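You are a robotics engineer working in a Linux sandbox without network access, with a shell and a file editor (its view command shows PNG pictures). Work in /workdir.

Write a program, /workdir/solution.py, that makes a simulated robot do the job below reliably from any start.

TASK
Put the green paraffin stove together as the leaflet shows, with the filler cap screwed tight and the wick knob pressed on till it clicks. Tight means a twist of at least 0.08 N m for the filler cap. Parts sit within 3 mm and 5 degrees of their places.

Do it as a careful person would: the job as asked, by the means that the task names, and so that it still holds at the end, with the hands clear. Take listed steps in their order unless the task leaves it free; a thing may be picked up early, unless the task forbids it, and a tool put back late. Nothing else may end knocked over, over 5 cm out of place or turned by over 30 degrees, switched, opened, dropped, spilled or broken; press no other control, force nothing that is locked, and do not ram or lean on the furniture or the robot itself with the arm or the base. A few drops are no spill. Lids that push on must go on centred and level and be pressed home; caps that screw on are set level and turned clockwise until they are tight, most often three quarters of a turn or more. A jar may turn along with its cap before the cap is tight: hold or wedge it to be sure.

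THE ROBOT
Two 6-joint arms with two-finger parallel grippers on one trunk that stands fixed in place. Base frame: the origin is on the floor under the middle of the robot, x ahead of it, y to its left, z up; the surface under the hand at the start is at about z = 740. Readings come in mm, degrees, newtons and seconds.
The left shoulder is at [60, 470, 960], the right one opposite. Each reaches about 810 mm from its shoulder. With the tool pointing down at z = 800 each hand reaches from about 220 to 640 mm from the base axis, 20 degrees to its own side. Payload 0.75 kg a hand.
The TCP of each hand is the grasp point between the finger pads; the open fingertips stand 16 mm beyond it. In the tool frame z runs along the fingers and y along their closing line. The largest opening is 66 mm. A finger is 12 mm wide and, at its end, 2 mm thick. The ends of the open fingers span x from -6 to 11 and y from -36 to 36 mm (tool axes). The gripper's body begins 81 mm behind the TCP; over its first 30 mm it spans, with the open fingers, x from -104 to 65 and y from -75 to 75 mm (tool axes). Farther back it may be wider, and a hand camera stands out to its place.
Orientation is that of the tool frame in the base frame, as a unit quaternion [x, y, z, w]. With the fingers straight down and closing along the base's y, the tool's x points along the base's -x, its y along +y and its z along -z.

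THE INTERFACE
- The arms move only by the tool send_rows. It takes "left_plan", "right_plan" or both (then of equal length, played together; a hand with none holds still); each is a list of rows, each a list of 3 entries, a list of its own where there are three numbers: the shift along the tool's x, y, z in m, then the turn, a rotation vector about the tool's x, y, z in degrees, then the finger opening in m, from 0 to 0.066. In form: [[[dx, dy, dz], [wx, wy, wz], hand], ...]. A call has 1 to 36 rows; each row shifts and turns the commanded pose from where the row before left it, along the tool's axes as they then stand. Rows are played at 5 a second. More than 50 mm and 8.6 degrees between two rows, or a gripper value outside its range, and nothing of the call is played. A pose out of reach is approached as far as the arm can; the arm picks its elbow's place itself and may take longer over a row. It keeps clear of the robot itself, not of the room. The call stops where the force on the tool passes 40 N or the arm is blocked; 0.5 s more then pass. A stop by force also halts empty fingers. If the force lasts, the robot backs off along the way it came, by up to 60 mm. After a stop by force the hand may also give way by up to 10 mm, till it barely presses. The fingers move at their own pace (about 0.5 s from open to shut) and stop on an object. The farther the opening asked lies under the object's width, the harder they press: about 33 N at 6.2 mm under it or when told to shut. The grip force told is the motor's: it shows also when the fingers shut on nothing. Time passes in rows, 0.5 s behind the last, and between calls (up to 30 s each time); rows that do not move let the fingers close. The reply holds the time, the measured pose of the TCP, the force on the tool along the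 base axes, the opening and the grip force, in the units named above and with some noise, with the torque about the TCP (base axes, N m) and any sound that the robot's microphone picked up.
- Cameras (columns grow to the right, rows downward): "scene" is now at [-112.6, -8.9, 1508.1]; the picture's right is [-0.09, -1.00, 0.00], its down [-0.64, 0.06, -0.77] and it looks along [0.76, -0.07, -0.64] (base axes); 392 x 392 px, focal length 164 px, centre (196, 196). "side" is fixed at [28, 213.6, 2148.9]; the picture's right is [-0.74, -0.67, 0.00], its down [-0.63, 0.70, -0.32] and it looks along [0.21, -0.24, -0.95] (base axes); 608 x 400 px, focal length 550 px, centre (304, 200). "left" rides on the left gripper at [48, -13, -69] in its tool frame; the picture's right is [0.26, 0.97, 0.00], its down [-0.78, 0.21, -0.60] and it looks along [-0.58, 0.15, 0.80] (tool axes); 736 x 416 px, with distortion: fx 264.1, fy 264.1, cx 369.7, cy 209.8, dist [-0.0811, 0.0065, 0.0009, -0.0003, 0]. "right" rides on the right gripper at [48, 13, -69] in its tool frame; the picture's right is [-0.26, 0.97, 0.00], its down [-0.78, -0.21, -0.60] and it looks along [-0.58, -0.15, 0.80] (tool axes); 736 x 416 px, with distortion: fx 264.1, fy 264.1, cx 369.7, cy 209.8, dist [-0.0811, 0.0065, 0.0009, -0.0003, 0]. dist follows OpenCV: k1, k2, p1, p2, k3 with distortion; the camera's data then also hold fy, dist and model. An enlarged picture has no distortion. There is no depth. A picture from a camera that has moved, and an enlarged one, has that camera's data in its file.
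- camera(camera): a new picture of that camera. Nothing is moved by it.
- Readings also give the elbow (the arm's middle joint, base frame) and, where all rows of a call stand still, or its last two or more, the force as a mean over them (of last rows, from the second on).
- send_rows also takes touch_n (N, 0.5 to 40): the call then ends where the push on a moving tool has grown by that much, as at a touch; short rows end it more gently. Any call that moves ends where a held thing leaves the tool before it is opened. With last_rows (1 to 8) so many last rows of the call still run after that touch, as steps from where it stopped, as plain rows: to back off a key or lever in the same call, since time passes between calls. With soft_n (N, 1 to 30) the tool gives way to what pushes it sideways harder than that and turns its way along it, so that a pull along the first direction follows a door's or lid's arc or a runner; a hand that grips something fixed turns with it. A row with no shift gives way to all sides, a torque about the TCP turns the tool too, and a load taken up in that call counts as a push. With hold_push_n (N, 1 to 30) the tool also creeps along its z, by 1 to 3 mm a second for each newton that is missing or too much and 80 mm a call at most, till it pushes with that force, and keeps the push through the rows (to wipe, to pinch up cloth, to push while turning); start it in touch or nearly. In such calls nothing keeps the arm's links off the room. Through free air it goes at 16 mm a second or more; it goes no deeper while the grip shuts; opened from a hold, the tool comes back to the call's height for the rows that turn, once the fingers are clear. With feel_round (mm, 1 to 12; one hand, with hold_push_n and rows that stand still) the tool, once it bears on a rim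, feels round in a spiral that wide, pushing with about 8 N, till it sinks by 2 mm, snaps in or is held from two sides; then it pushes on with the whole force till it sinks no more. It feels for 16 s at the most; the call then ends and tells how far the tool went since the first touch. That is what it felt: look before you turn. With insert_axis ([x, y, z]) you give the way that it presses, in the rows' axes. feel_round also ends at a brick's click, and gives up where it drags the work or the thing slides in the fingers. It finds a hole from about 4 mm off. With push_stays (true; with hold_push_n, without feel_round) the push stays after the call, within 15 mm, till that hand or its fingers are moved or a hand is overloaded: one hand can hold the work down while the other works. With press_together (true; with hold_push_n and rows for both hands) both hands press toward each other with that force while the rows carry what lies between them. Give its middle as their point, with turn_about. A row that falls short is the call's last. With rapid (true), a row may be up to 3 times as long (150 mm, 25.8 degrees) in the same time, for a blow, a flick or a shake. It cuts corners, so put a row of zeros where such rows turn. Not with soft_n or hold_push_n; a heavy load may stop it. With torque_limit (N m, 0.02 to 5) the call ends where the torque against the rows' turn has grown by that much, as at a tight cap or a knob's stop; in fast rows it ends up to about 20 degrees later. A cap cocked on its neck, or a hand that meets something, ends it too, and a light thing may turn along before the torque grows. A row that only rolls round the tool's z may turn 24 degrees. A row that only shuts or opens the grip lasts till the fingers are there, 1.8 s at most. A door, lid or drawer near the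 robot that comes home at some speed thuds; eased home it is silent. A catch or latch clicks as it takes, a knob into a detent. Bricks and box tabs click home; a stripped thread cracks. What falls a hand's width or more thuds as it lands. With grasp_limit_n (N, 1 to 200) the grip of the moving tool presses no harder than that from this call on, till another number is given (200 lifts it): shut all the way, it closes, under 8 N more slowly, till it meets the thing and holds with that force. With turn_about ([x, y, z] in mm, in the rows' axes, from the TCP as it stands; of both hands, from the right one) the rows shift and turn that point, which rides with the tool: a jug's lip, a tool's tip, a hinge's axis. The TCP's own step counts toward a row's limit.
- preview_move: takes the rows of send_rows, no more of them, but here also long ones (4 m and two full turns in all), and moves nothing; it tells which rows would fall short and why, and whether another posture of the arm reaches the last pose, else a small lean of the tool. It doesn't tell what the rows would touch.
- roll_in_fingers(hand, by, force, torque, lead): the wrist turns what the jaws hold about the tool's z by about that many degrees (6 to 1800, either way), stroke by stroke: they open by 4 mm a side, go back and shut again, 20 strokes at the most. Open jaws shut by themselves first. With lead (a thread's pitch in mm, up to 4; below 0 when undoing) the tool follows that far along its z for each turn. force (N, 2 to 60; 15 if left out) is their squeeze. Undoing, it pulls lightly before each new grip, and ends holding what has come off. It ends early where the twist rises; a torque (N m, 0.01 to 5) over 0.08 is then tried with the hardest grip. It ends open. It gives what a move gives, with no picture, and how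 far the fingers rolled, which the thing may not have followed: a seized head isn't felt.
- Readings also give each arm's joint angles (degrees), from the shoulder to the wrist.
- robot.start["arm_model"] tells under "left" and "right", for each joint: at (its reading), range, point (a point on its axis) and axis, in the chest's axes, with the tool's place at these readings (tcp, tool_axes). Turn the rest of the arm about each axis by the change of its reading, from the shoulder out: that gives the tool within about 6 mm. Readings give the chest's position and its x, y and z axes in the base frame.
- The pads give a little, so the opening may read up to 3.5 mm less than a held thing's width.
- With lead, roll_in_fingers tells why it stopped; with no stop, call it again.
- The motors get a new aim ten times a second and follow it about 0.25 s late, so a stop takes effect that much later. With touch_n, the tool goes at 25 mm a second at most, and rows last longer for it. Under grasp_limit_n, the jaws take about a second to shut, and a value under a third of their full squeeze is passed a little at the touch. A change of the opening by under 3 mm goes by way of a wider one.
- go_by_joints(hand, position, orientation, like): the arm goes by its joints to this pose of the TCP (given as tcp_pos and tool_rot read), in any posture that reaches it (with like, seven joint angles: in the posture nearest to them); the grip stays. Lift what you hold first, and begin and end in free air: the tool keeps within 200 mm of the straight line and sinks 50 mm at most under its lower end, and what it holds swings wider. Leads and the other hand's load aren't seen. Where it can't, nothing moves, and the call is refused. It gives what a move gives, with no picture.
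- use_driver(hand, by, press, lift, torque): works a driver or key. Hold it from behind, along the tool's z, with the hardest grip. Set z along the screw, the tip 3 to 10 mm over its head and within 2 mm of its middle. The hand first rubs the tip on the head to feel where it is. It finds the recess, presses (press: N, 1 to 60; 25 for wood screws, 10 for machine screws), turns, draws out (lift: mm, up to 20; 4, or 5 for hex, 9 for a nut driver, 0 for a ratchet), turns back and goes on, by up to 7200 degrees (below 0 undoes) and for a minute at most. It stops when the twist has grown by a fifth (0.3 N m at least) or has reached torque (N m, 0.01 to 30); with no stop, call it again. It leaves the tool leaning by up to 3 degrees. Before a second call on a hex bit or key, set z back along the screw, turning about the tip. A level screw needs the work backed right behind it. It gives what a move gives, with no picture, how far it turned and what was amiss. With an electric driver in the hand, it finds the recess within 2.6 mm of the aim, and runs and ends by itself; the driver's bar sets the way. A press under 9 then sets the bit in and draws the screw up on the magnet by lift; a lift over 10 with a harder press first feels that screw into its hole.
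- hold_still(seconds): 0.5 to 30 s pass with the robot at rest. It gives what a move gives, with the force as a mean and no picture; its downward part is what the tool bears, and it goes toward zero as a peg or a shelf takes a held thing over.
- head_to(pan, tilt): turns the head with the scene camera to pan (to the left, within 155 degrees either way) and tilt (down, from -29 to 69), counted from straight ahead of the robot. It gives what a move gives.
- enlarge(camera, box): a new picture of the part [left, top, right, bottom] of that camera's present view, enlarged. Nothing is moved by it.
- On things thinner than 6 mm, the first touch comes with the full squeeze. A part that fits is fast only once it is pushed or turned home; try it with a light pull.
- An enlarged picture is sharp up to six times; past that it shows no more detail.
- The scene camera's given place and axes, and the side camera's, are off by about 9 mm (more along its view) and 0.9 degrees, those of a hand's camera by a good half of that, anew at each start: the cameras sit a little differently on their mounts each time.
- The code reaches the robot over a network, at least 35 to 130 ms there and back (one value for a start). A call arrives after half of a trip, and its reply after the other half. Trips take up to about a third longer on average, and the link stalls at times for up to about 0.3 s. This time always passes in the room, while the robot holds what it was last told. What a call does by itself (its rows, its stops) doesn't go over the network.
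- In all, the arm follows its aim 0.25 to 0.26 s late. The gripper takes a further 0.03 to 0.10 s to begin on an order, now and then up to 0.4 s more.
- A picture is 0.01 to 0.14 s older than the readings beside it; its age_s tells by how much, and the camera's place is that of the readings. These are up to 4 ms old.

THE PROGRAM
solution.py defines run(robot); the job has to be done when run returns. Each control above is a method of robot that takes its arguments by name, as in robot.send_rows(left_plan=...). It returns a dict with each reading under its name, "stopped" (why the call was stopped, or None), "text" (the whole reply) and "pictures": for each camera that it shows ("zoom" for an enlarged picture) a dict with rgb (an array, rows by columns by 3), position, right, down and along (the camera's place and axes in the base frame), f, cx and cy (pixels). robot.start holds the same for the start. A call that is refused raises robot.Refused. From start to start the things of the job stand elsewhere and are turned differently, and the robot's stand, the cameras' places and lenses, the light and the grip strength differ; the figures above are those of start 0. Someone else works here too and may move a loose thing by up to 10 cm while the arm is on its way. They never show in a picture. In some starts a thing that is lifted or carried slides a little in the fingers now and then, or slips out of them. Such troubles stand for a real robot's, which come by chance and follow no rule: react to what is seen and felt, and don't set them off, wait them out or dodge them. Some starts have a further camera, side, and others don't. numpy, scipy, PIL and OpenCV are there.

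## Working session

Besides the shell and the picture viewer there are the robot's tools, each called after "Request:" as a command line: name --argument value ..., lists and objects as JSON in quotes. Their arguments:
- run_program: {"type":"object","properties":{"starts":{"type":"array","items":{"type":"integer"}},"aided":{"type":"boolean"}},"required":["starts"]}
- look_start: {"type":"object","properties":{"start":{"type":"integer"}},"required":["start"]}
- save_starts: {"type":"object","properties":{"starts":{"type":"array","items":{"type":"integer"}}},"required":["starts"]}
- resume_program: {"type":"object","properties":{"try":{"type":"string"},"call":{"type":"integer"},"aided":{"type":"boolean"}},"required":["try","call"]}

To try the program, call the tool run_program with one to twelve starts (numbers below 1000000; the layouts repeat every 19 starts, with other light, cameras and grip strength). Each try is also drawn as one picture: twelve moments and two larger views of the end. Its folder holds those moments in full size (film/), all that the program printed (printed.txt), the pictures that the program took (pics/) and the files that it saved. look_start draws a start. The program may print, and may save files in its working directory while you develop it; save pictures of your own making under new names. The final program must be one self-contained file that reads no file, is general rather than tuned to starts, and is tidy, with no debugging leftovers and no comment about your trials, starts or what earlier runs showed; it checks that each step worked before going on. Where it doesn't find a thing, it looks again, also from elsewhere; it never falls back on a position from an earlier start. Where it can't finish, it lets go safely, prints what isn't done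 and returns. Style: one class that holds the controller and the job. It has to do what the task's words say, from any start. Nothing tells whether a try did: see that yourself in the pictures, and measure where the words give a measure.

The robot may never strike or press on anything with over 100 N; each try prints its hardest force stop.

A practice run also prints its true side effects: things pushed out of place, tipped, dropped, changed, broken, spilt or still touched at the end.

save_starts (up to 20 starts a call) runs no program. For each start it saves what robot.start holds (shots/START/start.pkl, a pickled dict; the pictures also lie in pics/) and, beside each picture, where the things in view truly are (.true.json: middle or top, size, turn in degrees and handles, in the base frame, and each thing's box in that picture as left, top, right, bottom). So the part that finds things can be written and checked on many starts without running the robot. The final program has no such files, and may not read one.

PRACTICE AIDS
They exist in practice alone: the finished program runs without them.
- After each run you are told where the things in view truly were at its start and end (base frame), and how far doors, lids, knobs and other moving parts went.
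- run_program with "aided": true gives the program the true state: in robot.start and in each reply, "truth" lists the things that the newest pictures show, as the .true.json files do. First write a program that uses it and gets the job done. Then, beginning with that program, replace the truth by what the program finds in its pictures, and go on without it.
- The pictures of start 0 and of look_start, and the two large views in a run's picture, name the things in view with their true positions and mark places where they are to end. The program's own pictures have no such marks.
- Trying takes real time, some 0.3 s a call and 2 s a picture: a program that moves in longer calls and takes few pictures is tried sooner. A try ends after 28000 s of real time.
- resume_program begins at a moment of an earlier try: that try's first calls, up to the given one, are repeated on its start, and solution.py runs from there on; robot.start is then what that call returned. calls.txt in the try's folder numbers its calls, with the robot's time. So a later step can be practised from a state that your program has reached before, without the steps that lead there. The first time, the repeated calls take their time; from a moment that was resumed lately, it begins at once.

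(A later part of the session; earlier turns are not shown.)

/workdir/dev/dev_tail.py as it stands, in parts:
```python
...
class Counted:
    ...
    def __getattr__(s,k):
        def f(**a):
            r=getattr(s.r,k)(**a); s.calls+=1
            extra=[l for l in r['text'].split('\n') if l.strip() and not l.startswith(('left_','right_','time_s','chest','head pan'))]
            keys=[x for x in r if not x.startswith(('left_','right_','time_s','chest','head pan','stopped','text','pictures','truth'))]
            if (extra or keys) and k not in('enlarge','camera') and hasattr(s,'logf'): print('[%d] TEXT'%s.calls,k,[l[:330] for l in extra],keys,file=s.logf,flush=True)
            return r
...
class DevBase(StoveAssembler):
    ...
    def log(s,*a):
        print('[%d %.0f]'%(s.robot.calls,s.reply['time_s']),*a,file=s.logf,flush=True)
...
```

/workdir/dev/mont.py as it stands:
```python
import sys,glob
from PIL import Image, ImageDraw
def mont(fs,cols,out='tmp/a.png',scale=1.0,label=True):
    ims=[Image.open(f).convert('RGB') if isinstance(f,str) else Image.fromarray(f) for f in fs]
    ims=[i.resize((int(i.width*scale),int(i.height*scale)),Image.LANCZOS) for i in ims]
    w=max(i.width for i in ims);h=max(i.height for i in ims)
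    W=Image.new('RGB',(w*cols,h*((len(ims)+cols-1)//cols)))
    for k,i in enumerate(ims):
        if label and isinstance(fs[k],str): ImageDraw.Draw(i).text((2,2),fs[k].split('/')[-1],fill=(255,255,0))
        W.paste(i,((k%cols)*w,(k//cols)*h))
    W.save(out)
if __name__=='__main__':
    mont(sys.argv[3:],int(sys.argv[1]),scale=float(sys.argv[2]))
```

```bash
cd /workdir; grep -v 'step miss' runs/017_start12/log.txt | cut -c1-330 | sed -n '/MARK in0/,/MARK part2/p'
```

```text
[63 85] MARK in0 real 236
[64] TEXT send_rows ["left joints allow a turn about the tool's z of: [330.0, -10.0]"] ["left joints allow a turn about the tool's z of"]
[65] TEXT send_rows ["left joints allow a turn about the tool's z of: [330.0, -10.0]"] ["left joints allow a turn about the tool's z of"]
[65 87]   bear 3 point [-81.44  -0.15  67.37] F [5.3, -8.5, 9.9]
[65 87] to go 775.0521017058977
[66] TEXT send_rows ["left joints allow a turn about the tool's z of: [220.0, -120.0]"] ["left joints allow a turn about the tool's z of"]
[66 89]   roll q6 49.0 twist 0.135 M [0.1, 0.07, 0.01] w 28.8 20.3 foot [-82.33   0.53  67.12]
[67] TEXT send_rows ["left joints allow a turn about the tool's z of: [110.0, -230.0]"] ["left joints allow a turn about the tool's z of"]
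[67 91]   roll q6 -60.9 twist 0.153 M [0.23, 0.25, 0.05] w 29.0 20.5 foot [-81.21   1.22  66.12]
[68] TEXT send_rows ["left joints allow a turn about the tool's z of: [110.0, -230.0]"] ["left joints allow a turn about the tool's z of"]
[68 92]     probe q6 -62.1 twist 0.110 M [-0.19, 0.04, 0.08] w 28.8 foot [-81.18   1.22  65.82]
[69] TEXT send_rows ["left joints allow a turn about the tool's z of: [110.0, -230.0]"] ["left joints allow a turn about the tool's z of"]
[69 93]     probe q6 -63.4 twist 0.051 M [-0.26, -0.33, 0.02] w 28.8 foot [-81.31   1.32  65.83]
[70] TEXT send_rows ["left joints allow a turn about the tool's z of: [110.0, -240.0]"] ["left joints allow a turn about the tool's z of"]
[70 94]     probe q6 -63.9 twist 0.143 M [-0.26, 0.0, 0.02] w 28.8 foot [-81.16   1.33  65.81]
[71] TEXT send_rows ["left joints allow a turn about the tool's z of: [110.0, -240.0]"] ["left joints allow a turn about the tool's z of"]
[71 96]     probe q6 -65.2 twist 0.089 M [0.25, 0.33, 0.07] w 28.8 foot [-81.11   1.19  65.63]
[72] TEXT send_rows ["left joints allow a turn about the tool's z of: [100.0, -240.0]"] ["left joints allow a turn about the tool's z of"]
[72 97]     probe q6 -66.6 twist 0.029 M [0.31, 0.28, -0.01] w 28.4 foot [-81.15   1.19  63.62]
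[73] TEXT send_rows ["left joints allow a turn about the tool's z of: [0.0, -340.0]"] ["left joints allow a turn about the tool's z of"]
[73 99]   roll q6 -167.5 twist 0.124 M [-0.13, 0.05, 0.04] w 28.3 18.7 foot [-81.18   0.56  63.23]
[74] TEXT send_rows ["left joints allow a turn about the tool's z of: [0.0, -340.0]"] ["left joints allow a turn about the tool's z of"]
[75] TEXT send_rows ["left joints allow a turn about the tool's z of: [0.0, -340.0]"] ["left joints allow a turn about the tool's z of"]
[76] TEXT send_rows ["left joints allow a turn about the tool's z of: [340.0, -10.0]"] ["left joints allow a turn about the tool's z of"]
[77 105] fit CAP pic 77 sup 0.76/73 d [ 0.97 -0.1   5.15 -0.1  -0.05 -0.  ] tilt 0.4
[77 105] cap at [-81.68   0.91  67.37]
[78] TEXT send_rows ["left joints allow a turn about the tool's z of: [340.0, -10.0]"] ["left joints allow a turn about the tool's z of"]
[79] TEXT send_rows ["left joints allow a turn about the tool's z of: [340.0, -10.0]"] ["left joints allow a turn about the tool's z of"]
[80] TEXT send_rows ["left joints allow a turn about the tool's z of: [340.0, -10.0]"] ["left joints allow a turn about the tool's z of"]
[81] TEXT send_rows ["left joints allow a turn about the tool's z of: [340.0, -10.0]"] ["left joints allow a turn about the tool's z of"]
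[82] TEXT send_rows ["left joints allow a turn about the tool's z of: [340.0, -10.0]"] ["left joints allow a turn about the tool's z of"]
[83] TEXT send_rows ["left joints allow a turn about the tool's z of: [340.0, -10.0]"] ["left joints allow a turn about the tool's z of"]
[83 111]   bear 3 point [-80.88  -0.68  67.62] F [-9.5, 14.0, 4.1]
[83 111] to go 720.9549756957849
[84] TEXT send_rows ["left joints allow a turn about the tool's z of: [230.0, -120.0]"] ["left joints allow a turn about the tool's z of"]
[84 113]   roll q6 54.4 twist 0.099 M [-0.18, -0.1, 0.06] w 29.0 19.0 foot [-83.55  -0.06  66.8 ]
[85] TEXT send_rows ["left joints allow a turn about the tool's z of: [120.0, -230.0]"] ["left joints allow a turn about the tool's z of"]
[85 115]   roll q6 -55.2 twist 0.162 M [0.26, 0.21, 0.06] w 28.8 18.7 foot [-81.84   2.49  65.27]
[86] TEXT send_rows ["left joints allow a turn about the tool's z of: [110.0, -230.0]"] ["left joints allow a turn about the tool's z of"]
[86 116]     probe q6 -56.9 twist 0.044 M [-0.24, -0.23, 0.0] w 28.8 foot [-81.85   2.49  65.17]
[87] TEXT send_rows ["left joints allow a turn about the tool's z of: [110.0, -230.0]"] ["left joints allow a turn about the tool's z of"]
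[87 117]     probe q6 -57.4 twist 0.131 M [0.26, 0.27, 0.06] w 28.8 foot [-81.7    2.45  65.16]
[88] TEXT send_rows ["left joints allow a turn about the tool's z of: [110.0, -230.0]"] ["left joints allow a turn about the tool's z of"]
[88 118]     probe q6 -58.8 twist 0.050 M [0.15, 0.06, 0.03] w 28.8 foot [-81.68   2.35  65.16]
[89] TEXT send_rows ["left joints allow a turn about the tool's z of: [110.0, -230.0]"] ["left joints allow a turn about the tool's z of"]
[89 120]     probe q6 -59.6 twist 0.098 M [-0.13, -0.19, 0.02] w 28.8 foot [-81.68   2.36  65.16]
[90] TEXT send_rows ["left joints allow a turn about the tool's z of: [110.0, -230.0]"] ["left joints allow a turn about the tool's z of"]
[90 121]     probe q6 -60.9 twist 0.038 M [0.02, -0.09, 0.01] w 28.8 foot [-81.57   2.41  65.06]
[91] TEXT send_rows ["left joints allow a turn about the tool's z of: [0.0, -340.0]"] ["left joints allow a turn about the tool's z of"]
[91 122]   roll q6 -167.4 twist 0.148 M [0.15, 0.27, 0.04] w 28.8 19.7 foot [-79.97   0.72  63.92]
[92] TEXT send_rows ["left joints allow a turn about the tool's z of: [0.0, -340.0]"] ["left joints allow a turn about the tool's z of"]
[93] TEXT send_rows ["left joints allow a turn about the tool's z of: [0.0, -340.0]"] ["left joints allow a turn about the tool's z of"]
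[94] TEXT send_rows ["left joints allow a turn about the tool's z of: [340.0, -10.0]"] ["left joints allow a turn about the tool's z of"]
[95 128] fit CAP pic 95 sup 0.74/73 d [ 1.36 -0.17  1.58 -0.02  0.01 -0.  ] tilt 0.8
[95 128] cap at [-81.07   0.64  65.67]
[96] TEXT send_rows ["left joints allow a turn about the tool's z of: [340.0, -10.0]"] ["left joints allow a turn about the tool's z of"]
[97] TEXT send_rows ["left joints allow a turn about the tool's z of: [340.0, -10.0]"] ["left joints allow a turn about the tool's z of"]
[98] TEXT send_rows ["left joints allow a turn about the tool's z of: [340.0, -10.0]"] ["left joints allow a turn about the tool's z of"]
[99] TEXT send_rows ["left joints allow a turn about the tool's z of: [340.0, -10.0]"] ["left joints allow a turn about the tool's z of"]
[100] TEXT send_rows ["left joints allow a turn about the tool's z of: [340.0, -10.0]"] ["left joints allow a turn about the tool's z of"]
[100 134]   bear 3 point [-81.55   0.63  66.11] F [-1.3, 2.6, 5.6]
[100 134] to go 498.65546713094005
[101] TEXT send_rows ["left joints allow a turn about the tool's z of: [220.0, -120.0]"] ["left joints allow a turn about the tool's z of"]
[101 136]   roll q6 54.5 twist 0.172 M [-0.4, -0.16, 0.02] w 29.0 19.3 foot [-81.55   1.01  65.07]
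[102] TEXT send_rows ["left joints allow a turn about the tool's z of: [220.0, -120.0]"] ["left joints allow a turn about the tool's z of"]
[102 137]     probe q6 53.1 twist 0.103 M [-0.35, -0.19, 0.01] w 29.0 foot [-81.61   1.02  65.09]
[103] TEXT send_rows ["left joints allow a turn about the tool's z of: [220.0, -120.0]"] ["left joints allow a turn about the tool's z of"]
[103 138]     probe q6 52.0 twist 0.083 M [-0.15, -0.06, -0.01] w 29.0 foot [-81.61   1.03  65.09]
[104] TEXT send_rows ["left joints allow a turn about the tool's z of: [220.0, -120.0]"] ["left joints allow a turn about the tool's z of"]
[104 140]     probe q6 50.9 twist 0.074 M [-0.2, -0.15, 0.03] w 29.0 foot [-81.61   1.05  64.99]
[105] TEXT send_rows ["left joints allow a turn about the tool's z of: [220.0, -120.0]"] ["left joints allow a turn about the tool's z of"]
[105 141]     probe q6 49.8 twist 0.053 M [-0.35, -0.24, 0.04] w 29.0 foot [-81.64   1.02  65.  ]
[106] TEXT send_rows ["left joints allow a turn about the tool's z of: [220.0, -120.0]"] ["left joints allow a turn about the tool's z of"]
[106 142]     probe q6 49.0 twist 0.086 M [-0.33, -0.22, 0.04] w 29.0 foot [-81.67   1.13  65.01]
[107] TEXT send_rows ["left joints allow a turn about the tool's z of: [110.0, -230.0]"] ["left joints allow a turn about the tool's z of"]
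[107 144]   roll q6 -60.4 twist 0.199 M [0.11, 0.13, 0.02] w 28.8 18.8 foot [-81.66   1.36  63.58]
[108] TEXT send_rows ["left joints allow a turn about the tool's z of: [110.0, -230.0]"] ["left joints allow a turn about the tool's z of"]
[108 145]     probe q6 -61.8 twist 0.118 M [0.27, 0.11, 0.02] w 28.8 foot [-81.72   1.39  63.5 ]
[109] TEXT send_rows ["left joints allow a turn about the tool's z of: [110.0, -230.0]"] ["left joints allow a turn about the tool's z of"]
[109 146]     probe q6 -63.0 twist 0.091 M [-0.32, -0.18, 0.03] w 28.8 foot [-81.73   1.33  63.49]
[110] TEXT send_rows ["left joints allow a turn about the tool's z of: [110.0, -240.0]"] ["left joints allow a turn about the tool's z of"]
[110 147]     probe q6 -63.8 twist 0.123 M [-0.31, -0.23, 0.04] w 28.8 foot [-81.77   1.46  63.5 ]
[111] TEXT send_rows ["left joints allow a turn about the tool's z of: [110.0, -240.0]"] ["left joints allow a turn about the tool's z of"]
[111 149]     probe q6 -64.8 twist 0.119 M [-0.38, -0.27, 0.05] w 28.8 foot [-81.76   1.39  62.4 ]
[112] TEXT send_rows ["left joints allow a turn about the tool's z of: [110.0, -240.0]"] ["left joints allow a turn about the tool's z of"]
[112 150]     probe q6 -65.8 twist 0.128 M [0.26, 0.1, 0.04] w 28.8 foot [-81.76   1.39  62.4 ]
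[113] TEXT send_rows ["left joints allow a turn about the tool's z of: [90.0, -260.0]"] ["left joints allow a turn about the tool's z of"]
[113 150]   roll q6 -84.4 twist 0.188 M [-0.17, -0.04, 0.06] w 28.8 19.0 foot [-81.83   1.53  62.31]
[114] TEXT send_rows ["left joints allow a turn about the tool's z of: [90.0, -260.0]"] ["left joints allow a turn about the tool's z of"]
[114 152]     probe q6 -86.2 twist 0.041 M [-0.03, -0.09, 0.02] w 28.8 foot [-81.7    1.42  61.9 ]
[115] TEXT send_rows ["left joints allow a turn about the tool's z of: [80.0, -260.0]"] ["left joints allow a turn about the tool's z of"]
[115 153]     probe q6 -86.8 twist 0.112 M [-0.36, -0.06, 0.02] w 28.8 foot [-81.74   1.5   61.89]
[116] TEXT send_rows ["left joints allow a turn about the tool's z of: [80.0, -260.0]"] ["left joints allow a turn about the tool's z of"]
[116 154]     probe q6 -88.1 twist 0.055 M [0.14, 0.07, 0.03] w 28.8 foot [-81.78   1.57  61.89]
[117] TEXT send_rows ["left joints allow a turn about the tool's z of: [80.0, -260.0]"] ["left joints allow a turn about the tool's z of"]
[117 155]     probe q6 -88.9 twist 0.094 M [0.11, -0.01, 0.03] w 28.8 foot [-81.81   1.62  61.9 ]
[118] TEXT send_rows ["left joints allow a turn about the tool's z of: [80.0, -260.0]"] ["left joints allow a turn about the tool's z of"]
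[118 157]     probe q6 -89.6 twist 0.145 M [0.25, 0.27, 0.04] w 28.8 foot [-81.67   1.65  61.49]
[119] TEXT send_rows ["left joints allow a turn about the tool's z of: [0.0, -340.0]"] ["left joints allow a turn about the tool's z of"]
[119 161]   roll q6 -168.1 twist 0.136 M [-0.28, -0.18, -0.01] w 28.8 18.6 foot [-82.13   1.81  61.1 ]
[120] TEXT send_rows ["left joints allow a turn about the tool's z of: [0.0, -340.0]"] ["left joints allow a turn about the tool's z of"]
[121] TEXT send_rows ["left joints allow a turn about the tool's z of: [0.0, -340.0]"] ["left joints allow a turn about the tool's z of"]
[122] TEXT send_rows ["left joints allow a turn about the tool's z of: [340.0, -10.0]"] ["left joints allow a turn about the tool's z of"]
[123 167] fit CAP pic 123 sup 0.83/73 d [ 0.25 -0.41  2.24 -0.04  0.01 -0.  ] tilt 0.4
[123 167] cap at [-82.53   1.96  63.44]
[124] TEXT send_rows ["left joints allow a turn about the tool's z of: [340.0, -10.0]"] ["left joints allow a turn about the tool's z of"]
[125] TEXT send_rows ["left joints allow a turn about the tool's z of: [340.0, -10.0]"] ["left joints allow a turn about the tool's z of"]
[126] TEXT send_rows ["left joints allow a turn about the tool's z of: [340.0, -10.0]"] ["left joints allow a turn about the tool's z of"]
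[127] TEXT send_rows ["left joints allow a turn about the tool's z of: [340.0, -10.0]"] ["left joints allow a turn about the tool's z of"]
[127 171]   bear 3 point [-82.36   1.85  64.31] F [-2.3, 4.9, 3.1]
[127 171] to go 77.30797907188986
[128] TEXT send_rows ["left joints allow a turn about the tool's z of: [230.0, -120.0]"] ["left joints allow a turn about the tool's z of"]
[128 178]   roll q6 54.8 twist 0.229 M [-0.03, -0.05, 0.2] w 29.1 19.2 foot [-83.78   2.31  62.1 ]
[129] TEXT send_rows ["left joints allow a turn about the tool's z of: [220.0, -120.0]"] ["left joints allow a turn about the tool's z of"]
[129 179]     probe q6 53.4 twist 0.152 M [0.12, 0.02, 0.12] w 29.1 foot [-83.93   2.42  61.92]
[130] TEXT send_rows ["left joints allow a turn about the tool's z of: [220.0, -120.0]"] ["left joints allow a turn about the tool's z of"]
[130 180]     probe q6 52.4 twist 0.151 M [-0.25, -0.25, 0.18] w 29.1 foot [-84.15   2.52  61.92]
[131] TEXT send_rows ["left joints allow a turn about the tool's z of: [220.0, -120.0]"] ["left joints allow a turn about the tool's z of"]
[131 181]     probe q6 51.6 twist 0.190 M [-0.22, -0.24, 0.17] w 29.1 foot [-84.8    2.57  61.71]
[132] TEXT send_rows ["left joints allow a turn about the tool's z of: [220.0, -120.0]"] ["left joints allow a turn about the tool's z of"]
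[132 182]     probe q6 50.6 twist 0.183 M [-0.27, -0.29, 0.14] w 29.0 foot [-85.04   2.66  61.72]
[133] TEXT send_rows ["left joints allow a turn about the tool's z of: [220.0, -120.0]"] ["left joints allow a turn about the tool's z of"]
[133 184]     probe q6 49.4 twist 0.158 M [0.06, 0.0, 0.16] w 29.0 foot [-85.18   2.66  61.52]
[134] TEXT send_rows ["left joints allow a turn about the tool's z of: [220.0, -120.0]"] ["left joints allow a turn about the tool's z of"]
[135] TEXT send_rows ["left joints allow a turn about the tool's z of: [220.0, -120.0]"] ["left joints allow a turn about the tool's z of"]
[136] TEXT send_rows ["left joints allow a turn about the tool's z of: [220.0, -120.0]"] ["left joints allow a turn about the tool's z of"]
[137] TEXT send_rows ["left joints allow a turn about the tool's z of: [220.0, -120.0]"] ["left joints allow a turn about the tool's z of"]
[138] TEXT send_rows ["left joints allow a turn about the tool's z of: [220.0, -120.0]"] ["left joints allow a turn about the tool's z of"]
[139] TEXT send_rows ["left joints allow a turn about the tool's z of: [220.0, -120.0]"] ["left joints allow a turn about the tool's z of"]
[140] TEXT send_rows ["left joints allow a turn about the tool's z of: [220.0, -120.0]"] ["left joints allow a turn about the tool's z of"]
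[141] TEXT send_rows ["left joints allow a turn about the tool's z of: [220.0, -120.0]"] ["left joints allow a turn about the tool's z of"]
[142] TEXT send_rows ["left joints allow a turn about the tool's z of: [220.0, -120.0]"] ["left joints allow a turn about the tool's z of"]
[143 194] fit CAP pic 143 sup 0.71/74 d [-1.49 -2.75  1.88  0.14  0.18 -0.  ] tilt 0.2
[144 194] fit TANK pic 144 sup 0.71/379 d [-0.61  0.92 -0.1   0.05 -0.02 -0.86] tilt 0.1
[144 194] final [ -0.51  -1.36  -5.95  -0.15  -0.18 109.89]
[144 194] MARK part1 real 674
[144 194] PICK wick knob right (0, 0, 10) 15 264 at [ 437.49 -255.07  751.89]
[145] TEXT send_rows ["left joints allow a turn about the tool's z of: [180.0, -170.0]"] ["left joints allow a turn about the tool's z of"]
[146] TEXT send_rows ["right joints allow a turn about the tool's z of: [30.0, -310.0]"] ["right joints allow a turn about the tool's z of"]
[147 205] fit KNOB pic 147 sup 0.65/72 d [-0.15  1.5   0.84 -0.07  0.01 -0.  ] tilt 0.1
[148] TEXT send_rows ["right joints allow a turn about the tool's z of: [30.0, -310.0]"] ["right joints allow a turn about the tool's z of"]
[149] TEXT send_rows ["right joints allow a turn about the tool's z of: [30.0, -310.0]"] ["right joints allow a turn about the tool's z of"]
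[150] TEXT send_rows ["right joints allow a turn about the tool's z of: [30.0, -310.0]"] ["right joints allow a turn about the tool's z of"]
[151] TEXT send_rows ["right joints allow a turn about the tool's z of: [30.0, -310.0]"] ["right joints allow a turn about the tool's z of"]
[152] TEXT send_rows ["right joints allow a turn about the tool's z of: [30.0, -310.0]"] ["right joints allow a turn about the tool's z of"]
[153] TEXT send_rows ["right joints allow a turn about the tool's z of: [30.0, -310.0]"] ["right joints allow a turn about the tool's z of"]
[154 212] fit KNOB pic 154 sup 0.62/72 d [-0.    0.47 -0.37 -0.04  0.04 -0.  ] tilt 0.1
[155] TEXT send_rows ["right joints allow a turn about the tool's z of: [30.0, -310.0]"] ["right joints allow a turn about the tool's z of"]
[156] TEXT send_rows ["right joints allow a turn about the tool's z of: [30.0, -310.0]"] ["right joints allow a turn about the tool's z of"]
[157] TEXT send_rows ["right joints allow a turn about the tool's z of: [30.0, -310.0]"] ["right joints allow a turn about the tool's z of"]
[158] TEXT send_rows ["right joints allow a turn about the tool's z of: [30.0, -310.0]"] ["right joints allow a turn about the tool's z of"]
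[159] TEXT send_rows ["right joints allow a turn about the tool's z of: [30.0, -310.0]"] ["right joints allow a turn about the tool's z of"]
[160] TEXT send_rows ["right joints allow a turn about the tool's z of: [30.0, -310.0]"] ["right joints allow a turn about the tool's z of"]
[161] TEXT send_rows ["right joints allow a turn about the tool's z of: [30.0, -310.0]"] ["right joints allow a turn about the tool's z of"]
[162] TEXT send_rows ["right joints allow a turn about the tool's z of: [30.0, -310.0]"] ["right joints allow a turn about the tool's z of"]
[163] TEXT send_rows ["right joints allow a turn about the tool's z of: [30.0, -310.0]"] ["right joints allow a turn about the tool's z of"]
[164] TEXT send_rows ["right joints allow a turn about the tool's z of: [30.0, -310.0]"] ["right joints allow a turn about the tool's z of"]
[165] TEXT send_rows ["right joints allow a turn about the tool's z of: [30.0, -310.0]"] ["right joints allow a turn about the tool's z of"]
[166 222] fit KNOB pic 166 sup 0.57/63 d [ 0.07 -0.26  1.09 -0.12 -0.15 -0.  ] tilt 0.7
[166 222] picked width 23.0 32.5 grip [ 4.15  0.09 24.01]
[166 222] MARK held1 real 743
[167] TEXT send_rows ["right joints allow a turn about the tool's z of: [160.0, -180.0]"] ["right joints allow a turn about the tool's z of"]
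[168] TEXT send_rows ["right joints allow a turn about the tool's z of: [170.0, -180.0]"] ["right joints allow a turn about the tool's z of"]
[169 232] fit KNOB pic 169 sup 0.57/63 d [ 0.03  0.14  0.06 -0.06 -0.05 -0.  ] tilt 0.3
[170 232] fit TANK pic 170 sup 0.82/346 d [-0.37  0.86 -0.3   0.    0.04 -0.02] tilt 0.0
[171] TEXT send_rows ["right joints allow a turn about the tool's z of: [170.0, -180.0]"] ["right joints allow a turn about the tool's z of"]
[172] TEXT send_rows ["right joints allow a turn about the tool's z of: [170.0, -180.0]"] ["right joints allow a turn about the tool's z of"]
[173] TEXT send_rows ["right joints allow a turn about the tool's z of: [170.0, -180.0]"] ["right joints allow a turn about the tool's z of"]
[174] TEXT send_rows ["right joints allow a turn about the tool's z of: [170.0, -180.0]"] ["right joints allow a turn about the tool's z of"]
[175] TEXT send_rows ["right joints allow a turn about the tool's z of: [170.0, -180.0]"] ["right joints allow a turn about the tool's z of"]
[176] TEXT send_rows ["right joints allow a turn about the tool's z of: [170.0, -180.0]"] ["right joints allow a turn about the tool's z of"]
[177] TEXT send_rows ["right joints allow a turn about the tool's z of: [170.0, -180.0]"] ["right joints allow a turn about the tool's z of"]
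[178] TEXT send_rows ["right joints allow a turn about the tool's z of: [170.0, -180.0]"] ["right joints allow a turn about the tool's z of"]
[178 239] ENTER False [ 0.94  1.78 14.89] tilt 0.3
[179] TEXT send_rows ["right joints allow a turn about the tool's z of: [170.0, -180.0]"] ["right joints allow a turn about the tool's z of"]
[180] TEXT send_rows ["right joints allow a turn about the tool's z of: [170.0, -180.0]"] ["right joints allow a turn about the tool's z of"]
[181 241] fit KNOB pic 181 sup 0.55/63 d [ 0.03  0.05  0.04  0.07 -0.02 -0.  ] tilt 0.1
[182 241] fit TANK pic 182 sup 0.83/322 d [-0.27  0.28 -0.24  0.01  0.03 -0.01] tilt 0.0
[183] TEXT send_rows ["right joints allow a turn about the tool's z of: [170.0, -180.0]"] ["right joints allow a turn about the tool's z of"]
[184] TEXT send_rows ["right joints allow a turn about the tool's z of: [170.0, -180.0]"] ["right joints allow a turn about the tool's z of"]
[185] TEXT send_rows ["right joints allow a turn about the tool's z of: [170.0, -180.0]"] ["right joints allow a turn about the tool's z of"]
[186] TEXT send_rows ["right joints allow a turn about the tool's z of: [170.0, -180.0]"] ["right joints allow a turn about the tool's z of"]
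[187] TEXT send_rows ["right joints allow a turn about the tool's z of: [170.0, -180.0]"] ["right joints allow a turn about the tool's z of"]
[188] TEXT send_rows ["right joints allow a turn about the tool's z of: [170.0, -180.0]"] ["right joints allow a turn about the tool's z of"]
[189] TEXT send_rows ["right joints allow a turn about the tool's z of: [170.0, -180.0]"] ["right joints allow a turn about the tool's z of"]
[190] TEXT send_rows ["right joints allow a turn about the tool's z of: [170.0, -180.0]"] ["right joints allow a turn about the tool's z of"]
[191] TEXT send_rows ["right joints allow a turn about the tool's z of: [170.0, -180.0]"] ["right joints allow a turn about the tool's z of"]
[191 249] ENTER False [-0.22 -0.2  12.21] tilt 0.3
[192] TEXT send_rows ["right joints allow a turn about the tool's z of: [170.0, -180.0]"] ["right joints allow a turn about the tool's z of"]
[193] TEXT send_rows ["right joints allow a turn about the tool's z of: [170.0, -180.0]"] ["right joints allow a turn about the tool's z of"]
[194 251] fit KNOB pic 194 sup 0.56/63 d [-0.01 -0.01  0.    0.01  0.05 -0.  ] tilt 0.8
[195 251] fit TANK pic 195 sup 0.83/318 d [-0.08  0.13 -0.5  -0.01  0.04 -0.01] tilt 0.0
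[196] TEXT send_rows ["right joints allow a turn about the tool's z of: [170.0, -180.0]"] ["right joints allow a turn about the tool's z of"]
[197] TEXT send_rows ["right joints allow a turn about the tool's z of: [170.0, -180.0]"] ["right joints allow a turn about the tool's z of"]
[198] TEXT send_rows ["right joints allow a turn about the tool's z of: [170.0, -180.0]"] ["right joints allow a turn about the tool's z of"]
[199] TEXT send_rows ["right joints allow a turn about the tool's z of: [170.0, -180.0]"] ["right joints allow a turn about the tool's z of"]
[200] TEXT send_rows ["right joints allow a turn about the tool's z of: [170.0, -180.0]"] ["right joints allow a turn about the tool's z of"]
[201] TEXT send_rows ["right joints allow a turn about the tool's z of: [170.0, -180.0]"] ["right joints allow a turn about the tool's z of"]
[202] TEXT send_rows ["right joints allow a turn about the tool's z of: [170.0, -180.0]"] ["right joints allow a turn about the tool's z of"]
[203] TEXT send_rows ["right joints allow a turn about the tool's z of: [170.0, -180.0]"] ["right joints allow a turn about the tool's z of"]
[204] TEXT send_rows ["right joints allow a turn about the tool's z of: [170.0, -180.0]"] ["right joints allow a turn about the tool's z of"]
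[205] TEXT send_rows ["right joints allow a turn about the tool's z of: [170.0, -180.0]"] ["right joints allow a turn about the tool's z of"]
[206] TEXT send_rows ["right joints allow a turn about the tool's z of: [170.0, -180.0]"] ["right joints allow a turn about the tool's z of"]
[206 261] ENTER True [-0.67  1.03 10.99] tilt 0.0
[207] TEXT send_rows ["right joints allow a turn about the tool's z of: [170.0, -180.0]"] ["right joints allow a turn about the tool's z of"]
[208] TEXT send_rows ["right joints allow a turn about the tool's z of: [170.0, -180.0]"] ["right joints allow a turn about the tool's z of"]
[209] TEXT send_rows ["right joints allow a turn about the tool's z of: [170.0, -180.0]"] ["right joints allow a turn about the tool's z of"]
[209 264] SINK from [-0.67  1.03 10.99] to [-0.56  0.9   1.31] F [1.8, 2.3, 9.8]
[209 264] ABOVE 1.3074511699743425
[209 264] MARK in1 real 912
[210] TEXT send_rows ["right joints allow a turn about the tool's z of: [170.0, -180.0]"] ["right joints allow a turn about the tool's z of"]
[211] TEXT send_rows ["right joints allow a turn about the tool's z of: [170.0, -180.0]"] ["right joints allow a turn about the tool's z of"]
[212] TEXT send_rows ["right joints allow a turn about the tool's z of: [170.0, -180.0]"] ["right joints allow a turn about the tool's z of"]
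[213] TEXT send_rows ["right joints allow a turn about the tool's z of: [170.0, -180.0]"] ["right joints allow a turn about the tool's z of"]
[214] TEXT send_rows ["right joints allow a turn about the tool's z of: [170.0, -180.0]"] ["right joints allow a turn about the tool's z of"]
[215] TEXT send_rows ["right joints allow a turn about the tool's z of: [170.0, -180.0]"] ["right joints allow a turn about the tool's z of"]
[216] TEXT send_rows ["right joints allow a turn about the tool's z of: [170.0, -180.0]"] ["right joints allow a turn about the tool's z of"]
[217 272] fit KNOB pic 217 sup 0.62/72 d [-0.12  1.13  1.92 -0.29  0.04 -0.  ] tilt 0.3
[218 272] fit TANK pic 218 sup 0.88/372 d [ 0.65  0.38 -0.36  0.03  0.02  0.21] tilt 0.0
[218 272] final [ -1.2   -0.44   3.11  -0.29  -0.31 138.09]
[219] TEXT send_rows ["right joints allow a turn about the tool's z of: [170.0, -180.0]"] ["right joints allow a turn about the tool's z of"]
[220] TEXT send_rows ["right joints allow a turn about the tool's z of: [170.0, -180.0]"] ["right joints allow a turn about the tool's z of"]
[221] TEXT send_rows ["right joints allow a turn about the tool's z of: [170.0, -180.0]"] ["right joints allow a turn about the tool's z of"]
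[222] TEXT send_rows ["right joints allow a turn about the tool's z of: [170.0, -180.0]"] ["right joints allow a turn about the tool's z of"]
[223] TEXT send_rows ["right joints allow a turn about the tool's z of: [170.0, -180.0]"] ["right joints allow a turn about the tool's z of"]
[224] TEXT send_rows ["right joints allow a turn about the tool's z of: [170.0, -180.0]"] ["right joints allow a turn about the tool's z of"]
[225] TEXT send_rows ["right joints allow a turn about the tool's z of: [170.0, -180.0]", 'heard: snap'] ["right joints allow a turn about the tool's z of", 'heard']
[225 280]   bear 4 point [ 39.82 -73.85  84.77] F [-2.8, -1.6, 4.6]
[226] TEXT send_rows ["right joints allow a turn about the tool's z of: [170.0, -180.0]"] ["right joints allow a turn about the tool's z of"]
[226 282]   bear 4 point [ 39.3  -74.4   84.56] F [15.3, 13.4, 14.2]
[227] TEXT send_rows ["right joints allow a turn about the tool's z of: [170.0, -180.0]"] ["right joints allow a turn about the tool's z of"]
[227 283]   bear 4 point [ 38.99 -74.61  84.66] F [0.7, 1.1, 12.8]
[228] TEXT send_rows ["right joints allow a turn about the tool's z of: [170.0, -180.0]"] ["right joints allow a turn about the tool's z of"]
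[228 284]   bear 4 point [ 38.57 -75.02  84.66] F [3.8, 3.5, 15.2]
[229] TEXT send_rows ["right joints allow a turn about the tool's z of: [170.0, -180.0]"] ["right joints allow a turn about the tool's z of"]
[229 285]   bear 4 point [ 38.04 -75.57  84.65] F [17.7, 14.7, 22.5]
[230] TEXT send_rows ["right joints allow a turn about the tool's z of: [170.0, -180.0]"] ["right joints allow a turn about the tool's z of"]
[230 286]   bear 4 point [ 37.19 -76.32  84.75] F [-2.4, -3.3, 21.0]
[231] TEXT send_rows ["right joints allow a turn about the tool's z of: [170.0, -180.0]", 'stops so far: 1, the hardest at 40 N', 'stopped in row 3 (right hand): the force on the tool passed its limit at 40 N (the readings are from after the stop); the commanded pose is now the measured one'] ["right joints allow a turn about th
[232] TEXT go_by_joints ['stops so far: 1, the hardest at 40 N'] ['stops so far']
[232 289] TROUBLE the right arm was stopped: stopped in row 3 (right hand): the force on the tool passed its limit at 40 N (the readings are from after the stop); the commanded pose is now the measured one
[233] TEXT send_rows ["right joints allow a turn about the tool's z of: [170.0, -180.0]", 'stops so far: 1, the hardest at 40 N'] ["right joints allow a turn about the tool's z of", 'stops so far']
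[234] TEXT send_rows ["right joints allow a turn about the tool's z of: [170.0, -180.0]", 'stops so far: 1, the hardest at 40 N'] ["right joints allow a turn about the tool's z of", 'stops so far']
[235] TEXT send_rows ["right joints allow a turn about the tool's z of: [170.0, -180.0]", 'stops so far: 1, the hardest at 40 N'] ["right joints allow a turn about the tool's z of", 'stops so far']
[235 292] MARK part2 real 997
```

```bash
cd /workdir; cat > dev/lg.sh <<'E'
#!/bin/bash
# usage: lg.sh run [from] [to]
grep -v "step miss" /workdir/runs/$1/log.txt | grep -v "TEXT.*" | sed -n "/${2:-wall}/,/${3:-NEVER}/p" | cut -c1-170
E
chmod +x dev/lg.sh
sed -i "s/extra=\[l for l in r\['text'\].split('\\\\n') if l.strip() and not l.startswith(('left_','right_','time_s','chest','head pan'))\]/extra=[l for l in r['text'].split('\\\\n') if l.strip() and not l.startswith(('left','right','time_s','chest','head pan','stops so far'))]/; s/keys=\[x for x in r if not x.startswith(('left_','right_',/keys=[x for x in r if not x.startswith(('left','right','stops so far',/; s/print('\[%d\] TEXT'%s.calls,k,\[l\[:330\] for l in extra\],keys/print('[%d] SAID'%s.calls,k,[l[:130] for l in extra]/" dev/dev_tail.py; grep -n "extra" dev/dev_tail.py | cut -c1-220; dev/lg.sh 017_start3; grep -h heard runs/017_*/log.txt | grep -o "^\[[0-9]*\]\|'heard: [^']*'" | paste - -
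```

```text
12:            extra=[l for l in r['text'].split('\n') if l.strip() and not l.startswith(('left','right','time_s','chest','head pan','stops so far'))]
14:            if (extra or keys) and k not in('enlarge','camera') and hasattr(s,'logf'): print('[%d] SAID'%s.calls,k,[l[:130] for l in extra],file=s.logf,flush=True)
wall 19:14:47
[0 0] preset 3
[4 8] MARK survey real 14
[4 8] MARK part2 real 14
[4 8] PICK narrow sleeve left (0, 0, 66) 10 144 at [575.45 143.1  751.5 ]
[7 14] fit NARROW pic 7 sup 0.86/160 d [-0.66  0.57 -0.28  0.06 -0.06  0.  ] tilt 0.1
[14 21] fit NARROW pic 14 sup 0.84/159 d [ 0.19 -0.16 -0.11 -0.03  0.03 -0.  ] tilt 0.0
[21 27] fit NARROW pic 21 sup 0.88/152 d [ 0.15 -0.11  0.03  0.15 -0.25 -0.  ] tilt 0.7
[21 27] picked width 40.6 32.7 grip [14.26 -0.47 79.  ]
[21 27] MARK held2 real 57
[23 32] fit NARROW pic 23 sup 0.94/152 d [ 0.04 -0.02  0.06 -0.02  0.02 -0.  ] tilt 0.2
[24 32] fit TANK pic 24 sup 0.77/220 d [ 0.15 -0.01 -0.15 -0.02  0.07 -0.11] tilt 0.1
[38 43] ENTER True [-0.15  0.72  4.12] tilt 0.4
[40 45] SINK from [-0.15  0.72  4.12] to [-0.13  0.53  0.14] F [7.8, -8.2, 12.2]
[40 45] ABOVE 0.13625086266074504
[40 45] MARK in2 real 123
[48 54] fit NARROW pic 48 sup 0.96/140 d [-0.22 -0.56 -0.37  0.34 -0.17  0.  ] tilt 0.2
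[49 54] fit TANK pic 49 sup 0.77/331 d [ 0.44  0.21 -0.49  0.01  0.12  0.09] tilt 0.1
[49 54] final [ -0.38   0.52   0.11   0.11   0.04 167.57]
[49 54] MARK part3 real 147
[49 54] PICK wide sleeve left (0, 0, 63) 5 312 at [312.45 245.1  751.5 ]
[51 57] fit WIDE pic 51 sup 0.91/166 d [ 0.8   0.56  0.17  0.04  0.12 -0.  ] tilt 0.1
[58 64] fit WIDE pic 58 sup 0.90/166 d [-0.07  0.13  0.07  0.01  0.   -0.  ] tilt 0.1
[63 69] fit WIDE pic 63 sup 0.79/167 d [-0.08  0.11  0.83 -0.04 -0.16 -0.  ] tilt 0.5
[63 69] picked width 58.6 33.1 grip [ 8.44 -0.02 77.27]
[63 69] MARK held3 real 189
[65 75] fit WIDE pic 65 sup 0.90/166 d [ 0.03 -0.01 -0.32 -0.08 -0.05  0.  ] tilt 0.4
[66 75] fit TANK pic 66 sup 0.78/223 d [ 0.37 -0.13 -0.01 -0.03  0.07 -0.09] tilt 0.1
[73 82] fit WIDE pic 73 sup 0.94/166 d [-0.03  0.03  0.02  0.02  0.04 -0.  ] tilt 0.5
[74 82] fit TANK pic 74 sup 0.81/165 d [-0.42  0.27 -0.36 -0.05  0.02  0.15] tilt 0.1
[86 92] ENTER True [ 0.09 -0.96  4.89] tilt 0.2
[88 94] SINK from [ 0.09 -0.96  4.89] to [ 0.75 -0.61  0.62] F [2.6, -3.4, 6.3]
[88 94] ABOVE 0.6249286069843265
[88 94] MARK in3 real 267
[96 102] fit WIDE pic 96 sup 0.98/150 d [ 0.81 -0.18 -0.61  0.06  0.42  0.  ] tilt 0.1
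[97 102] fit TANK pic 97 sup 0.73/263 d [ 0.45 -0.11 -0.43 -0.04  0.06 -0.03] tilt 0.1
[97 102] final [ 0.48 -0.44  0.1   0.01 -0.01  0.08]
[97 102] MARK part4 real 291
[97 102] PICK flame spreader right (0, 0, 18) 25 168 at [ 434.45 -164.9   751.5 ]
[100 112] fit SPREADER pic 100 sup 0.94/121 d [ 0.51  1.09 -0.34 -0.02 -0.02  0.  ] tilt 0.0
[107 119] fit SPREADER pic 107 sup 0.86/107 d [-0.11  0.26 -0.19  0.01  0.02  0.  ] tilt 0.0
[115 126] fit SPREADER pic 115 sup 0.79/81 d [ 0.18  0.01 -0.07 -0.8   0.34  0.  ] tilt 1.3
[115 126] picked width 12.8 32.7 grip [10.44  0.25 30.13]
[115 126] MARK held4 real 348
[118 136] fit SPREADER pic 118 sup 0.79/82 d [ 0.09  0.01 -0.    0.03 -0.01 -0.  ] tilt 0.3
[119 136] fit TANK pic 119 sup 0.84/178 d [-0.39 -0.13 -0.14 -0.    0.01 -0.04] tilt 0.0
[120 136] fit NARROW pic 120 sup 0.91/75 d [ 0.4   0.52  0.08 -0.    0.04 -0.  ] tilt 0.2
[133 148] ENTER True [-0.22 -1.26  0.08] tilt 1.0
[134 149] SINK from [-0.22 -1.26  0.08] to [ 0.75  0.39 -0.09] F [11.6, 14.7, 12.0]
[134 149] ABOVE -0.0918237108583071
[134 149] MARK in4 real 420
[142 157] fit SPREADER pic 142 sup 0.90/121 d [ 1.3   0.42 -0.08  0.12  0.54 -0.  ] tilt 0.0
[143 157] fit TANK pic 143 sup 0.80/190 d [ 0.06 -0.15 -0.13  0.   -0.    0.03] tilt 0.0
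[143 157] final [   0.41   -0.37   -0.17    0.04    0.01 -113.68]
[143 157] MARK part5 real 441
[143 157] PICK heat shield right (0, 47.2, 69) 30 228 at [ 572.45 -143.9   751.5 ]
[145 162] fit SHIELD pic 145 sup 0.59/169 d [ 0.83  0.75 -0.07 -0.04 -0.18 -0.  ] tilt 0.2
[152 169] fit SHIELD pic 152 sup 0.77/158 d [ 0.29  0.12  0.01 -0.1   0.16 -0.  ] tilt 0.1
[157 173] fit SHIELD pic 157 sup 0.51/143 d [ 1.01  0.76 -1.62 -0.56 -0.17 -0.  ] tilt 0.9
[157 173] picked width 2.6 33.1 grip [ 37.83 -46.44  75.88]
[157 173] MARK held5 real 481
[159 180] fit SHIELD pic 159 sup 0.55/139 d [ 0.05  0.13 -0.28  0.29 -0.27  0.  ] tilt 0.7
[160 180] fit TANK pic 160 sup 0.79/89 d [-0.12 -0.22  0.05 -0.01 -0.   -0.02] tilt 0.0
[169 190] fit SHIELD pic 169 sup 0.51/139 d [ 0.06 -0.02 -0.05  0.12 -0.01  0.  ] tilt 0.4
[170 190] fit TANK pic 170 sup 0.94/134 d [-0.09  0.36 -0.12  0.04 -0.01  0.01] tilt 0.0
[182 201] ENTER True [0.77 0.04 4.54] tilt 0.2
[184 203] SINK from [0.77 0.04 4.54] to [0.47 0.92 1.44] F [2.3, 3.8, 2.6]
[184 203] ABOVE 1.4443813104338687
[184 203] MARK in5 real 575
[192 211] fit SHIELD pic 192 sup 0.70/163 d [ 0.91  1.41 -1.1   0.24 -0.52 -0.  ] tilt 0.4
[193 211] fit TANK pic 193 sup 0.83/122 d [ 0.04  0.03 -0.36  0.01  0.   -0.03] tilt 0.0
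[193 211] final [  -0.74   -0.91    0.58   -0.5    -0.19 -168.02]
[136]	'heard: snap'
[225]	'heard: snap'
```

```bash
cd /workdir; dev/lg.sh 017_start9 'MARK survey'
```

```text
[23 38] MARK survey real 97
[23 38] MARK part6 real 97
[23 38] PICK post left (0, 0, 88) 10 312 at [385.87 -39.11 751.01]
[25 56] fit POST pic 25 sup 0.92/119 d [-0.01  0.28 -0.21  0.05  0.06  0.  ] tilt 0.1
[34 64] fit POST pic 34 sup 0.93/115 d [ 0.31 -0.15  0.15  0.01 -0.02 -0.  ] tilt 0.1
[49 78] fit POST pic 49 sup 0.98/105 d [-0.09  0.15  0.36 -0.53 -0.48 -0.  ] tilt 0.7
[49 78] picked width 10.8 33.0 grip [16.04 -0.45 98.36]
[49 78] MARK held6 real 188
[51 84] fit POST pic 51 sup 0.66/105 d [ 0.01  0.01 -0.14  0.13  0.1   0.  ] tilt 0.2
[52 84] fit TANK pic 52 sup 0.76/144 d [ 0.03 -0.16 -0.23 -0.01  0.07  0.04] tilt 0.1
[66 96] ENTER True [ 0.53 -0.   23.34] tilt 0.2
[72 102] SINK from [ 0.53 -0.   23.34] to [ 0.62 -0.23  0.31] F [-0.3, -0.1, 5.7]
[72 102] ABOVE 0.31131740656394413
[72 102] MARK in6 real 258
[82 112] fit POST pic 82 sup 0.75/115 d [-0.06 -0.   -0.23  0.25  0.06 -0.  ] tilt 0.1
[83 112] fit TANK pic 83 sup 0.82/141 d [ 0.3   0.07 -0.22 -0.01  0.04  0.02] tilt 0.0
[83 112] final [ 0.05 -0.15  0.05 -0.03  0.06 29.97]
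[83 112] MARK part7 real 288
[83 112] PICK post left (0, 0, 88) 15 312 at [440.64 -38.69 751.02]
[85 117] fit POST pic 85 sup 0.89/117 d [ 0.35  0.39 -0.07  0.06  0.    0.  ] tilt 0.0
[94 126] fit POST pic 94 sup 0.87/116 d [-0.09 -0.06 -0.01 -0.01 -0.02  0.  ] tilt 0.0
[104 136] fit POST pic 104 sup 0.94/105 d [-0.25  0.27 -0.21 -0.44 -0.26 -0.  ] tilt 0.7
[104 136] picked width 10.8 33.3 grip [ 25.71  -0.19 100.63]
[104 136] MARK held7 real 352
[106 141] fit POST pic 106 sup 0.86/106 d [-0.04  0.07 -0.24  0.39  0.45  0.  ] tilt 0.7
[107 141] fit TANK pic 107 sup 0.77/409 d [0.2  0.2  0.21 0.03 0.03 0.01] tilt 0.0
[114 147] ENTER True [ 0.45  0.3  25.41] tilt 0.3
[121 154] SINK from [ 0.45  0.3  25.41] to [ 1.6  -0.28 -0.52] F [1.4, -0.6, 11.2]
[121 154] ABOVE -0.52469746611132
[121 154] MARK in7 real 414
[131 164] fit POST pic 131 sup 0.88/110 d [-1.    0.77  0.4   0.28  0.15 -0.  ] tilt 0.1
[132 164] fit TANK pic 132 sup 0.75/464 d [ 0.02  0.08  0.16  0.02  0.04 -0.02] tilt 0.0
[132 164] final [-0.02 -0.07 -0.08 -0.07  0.04 36.09]
[132 164] MARK part8 real 439
[132 164] PICK post left (0, 0, 88) 25 312 at [496.22 -38.54 750.98]
[134 168] fit POST pic 134 sup 0.91/116 d [-0.36  0.7  -0.11 -0.04 -0.02 -0.  ] tilt 0.0
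[143 178] fit POST pic 143 sup 0.80/116 d [ 0.41 -0.03 -0.02 -0.03 -0.03  0.  ] tilt 0.1
[158 192] fit POST pic 158 sup 0.79/107 d [-0.04  0.15  0.33 -0.42 -0.58  0.  ] tilt 1.3
[158 192] picked width 10.8 33.2 grip [39.08  0.54 92.67]
[158 192] MARK held8 real 505
[160 197] fit POST pic 160 sup 0.82/107 d [ 0.07  0.03 -0.24  0.17  0.46  0.  ] tilt 0.5
[161 197] fit TANK pic 161 sup 0.77/372 d [ 0.07 -0.11  0.   -0.03  0.06 -0.05] tilt 0.1
[176 209] ENTER False [ 0.74 -0.76 30.32] tilt 0.5
[179 211] fit POST pic 179 sup 0.78/107 d [-0.02 -0.03 -0.06  0.08  0.2  -0.  ] tilt 0.6
[180 211] fit TANK pic 180 sup 0.77/381 d [ 0.18 -0.02  0.06  0.    0.03  0.04] tilt 0.0
[186 217] ENTER True [-0.4   0.22 25.34] tilt 0.2
[193 224] SINK from [-0.4   0.22 25.34] to [ 0.6   0.07 -0.28] F [-0.2, -0.2, 8.3]
[193 224] ABOVE -0.28413669121414387
[193 224] MARK in8 real 616
[203 234] fit POST pic 203 sup 0.92/103 d [-0.67  0.05  0.16  0.15  0.04 -0.  ] tilt 0.1
[204 234] fit TANK pic 204 sup 0.78/359 d [-0.05  0.09  0.05 -0.02  0.03 -0.05] tilt 0.0
[204 234] final [ 0.04 -0.02 -0.14  0.05  0.07 18.48]
[204 234] MARK part9 real 647
[204 234] PICK pot support left (-40, 0, 12) 0 240 at [562.19 575.94 750.64]
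[206 239] fit SUPPORT pic 206 sup 0.55/320 d [-0.03 -0.31 -0.33 -0.27  0.25 -0.17] tilt 0.3
[213 246] fit SUPPORT pic 213 sup 0.73/192 d [-0.08 -0.17  0.98  0.32 -0.2   0.15] tilt 0.0
[222 254] fit SUPPORT pic 222 sup 0.72/173 d [ 0.    0.29  0.61 -0.14 -0.21 -0.02] tilt 0.8
[222 254] picked width 5.5 32.6 grip [-36.26   0.06  26.09]
[222 254] MARK held9 real 699
[224 261] fit SUPPORT pic 224 sup 0.67/173 d [ 0.08 -0.01 -0.06 -0.11 -0.1  -0.  ] tilt 0.4
[225 261] fit TANK pic 225 sup 0.80/15 d [ 0.06 -0.08  0.06  0.   -0.01 -0.  ] tilt 0.0
[225 261] TROUBLE the tank isn't where it was seen
[227 262] fit SUPPORT pic 227 sup 0.65/173 d [-0.01 -0.01  0.03  0.06  0.04 -0.02] tilt 0.6
[230 266] fit SUPPORT pic 230 sup 0.65/167 d [-0.48  0.26 -0.11 -0.51 -0.75  0.45] tilt 1.0
[231 266] fit TANK pic 231 sup 0.85/13 d [-0.33 -0.02  0.16  0.   -0.   -0.07] tilt 0.0
[231 266] TROUBLE the tank isn't where it was seen
[233 267] fit SUPPORT pic 233 sup 0.66/173 d [ 0.48 -0.27 -0.    0.54  0.68 -0.43] tilt 0.3
[234 269] giving up on it
[234 269] RELAY [382.88  77.41 751.06]
[237 278] fit SUPPORT pic 237 sup 0.61/167 d [-0.54  0.3  -0.02 -0.5  -0.76  0.42] tilt 0.6
[242 283] SINK from [ 3.83 -2.15  9.44] to [ 3.81 -1.61  8.61] F [-4.7, 6.2, 21.3]
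```

View /workdir/runs/017_start9/film.png

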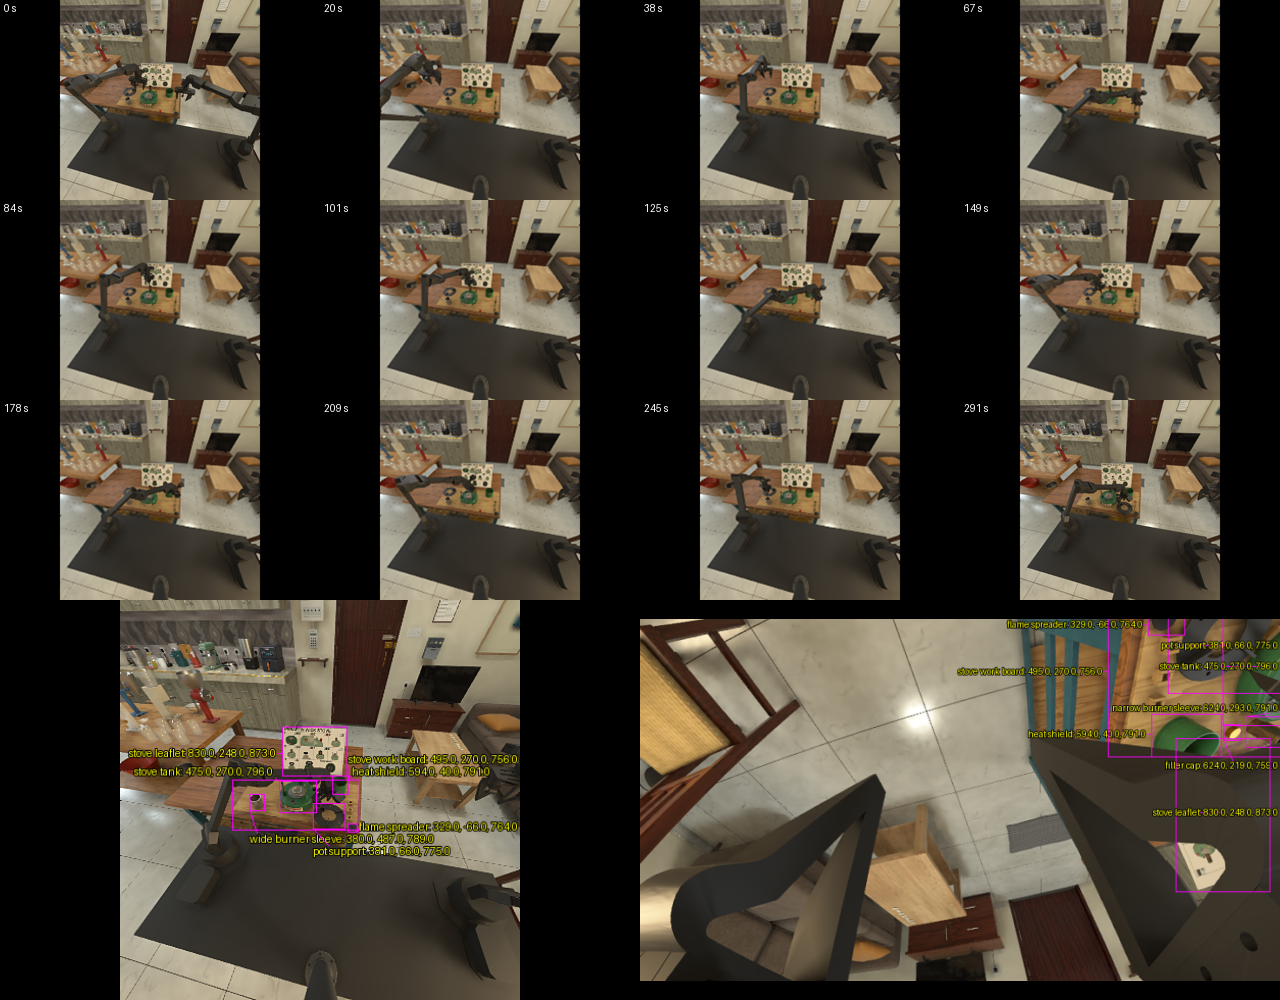

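```bash
cd /workdir; python3 dev/mont.py 2 1 runs/017_start9/o0224_SUPPORT.jpg runs/017_start9/o0225_TANK.jpg runs/017_start9/o0213_SUPPORT.jpg runs/017_start9/o0203_POST.jpg runs/017_start9/o0204_TANK.jpg runs/017_start9/o0206_SUPPORT.jpg
```

```text
(no output)
```

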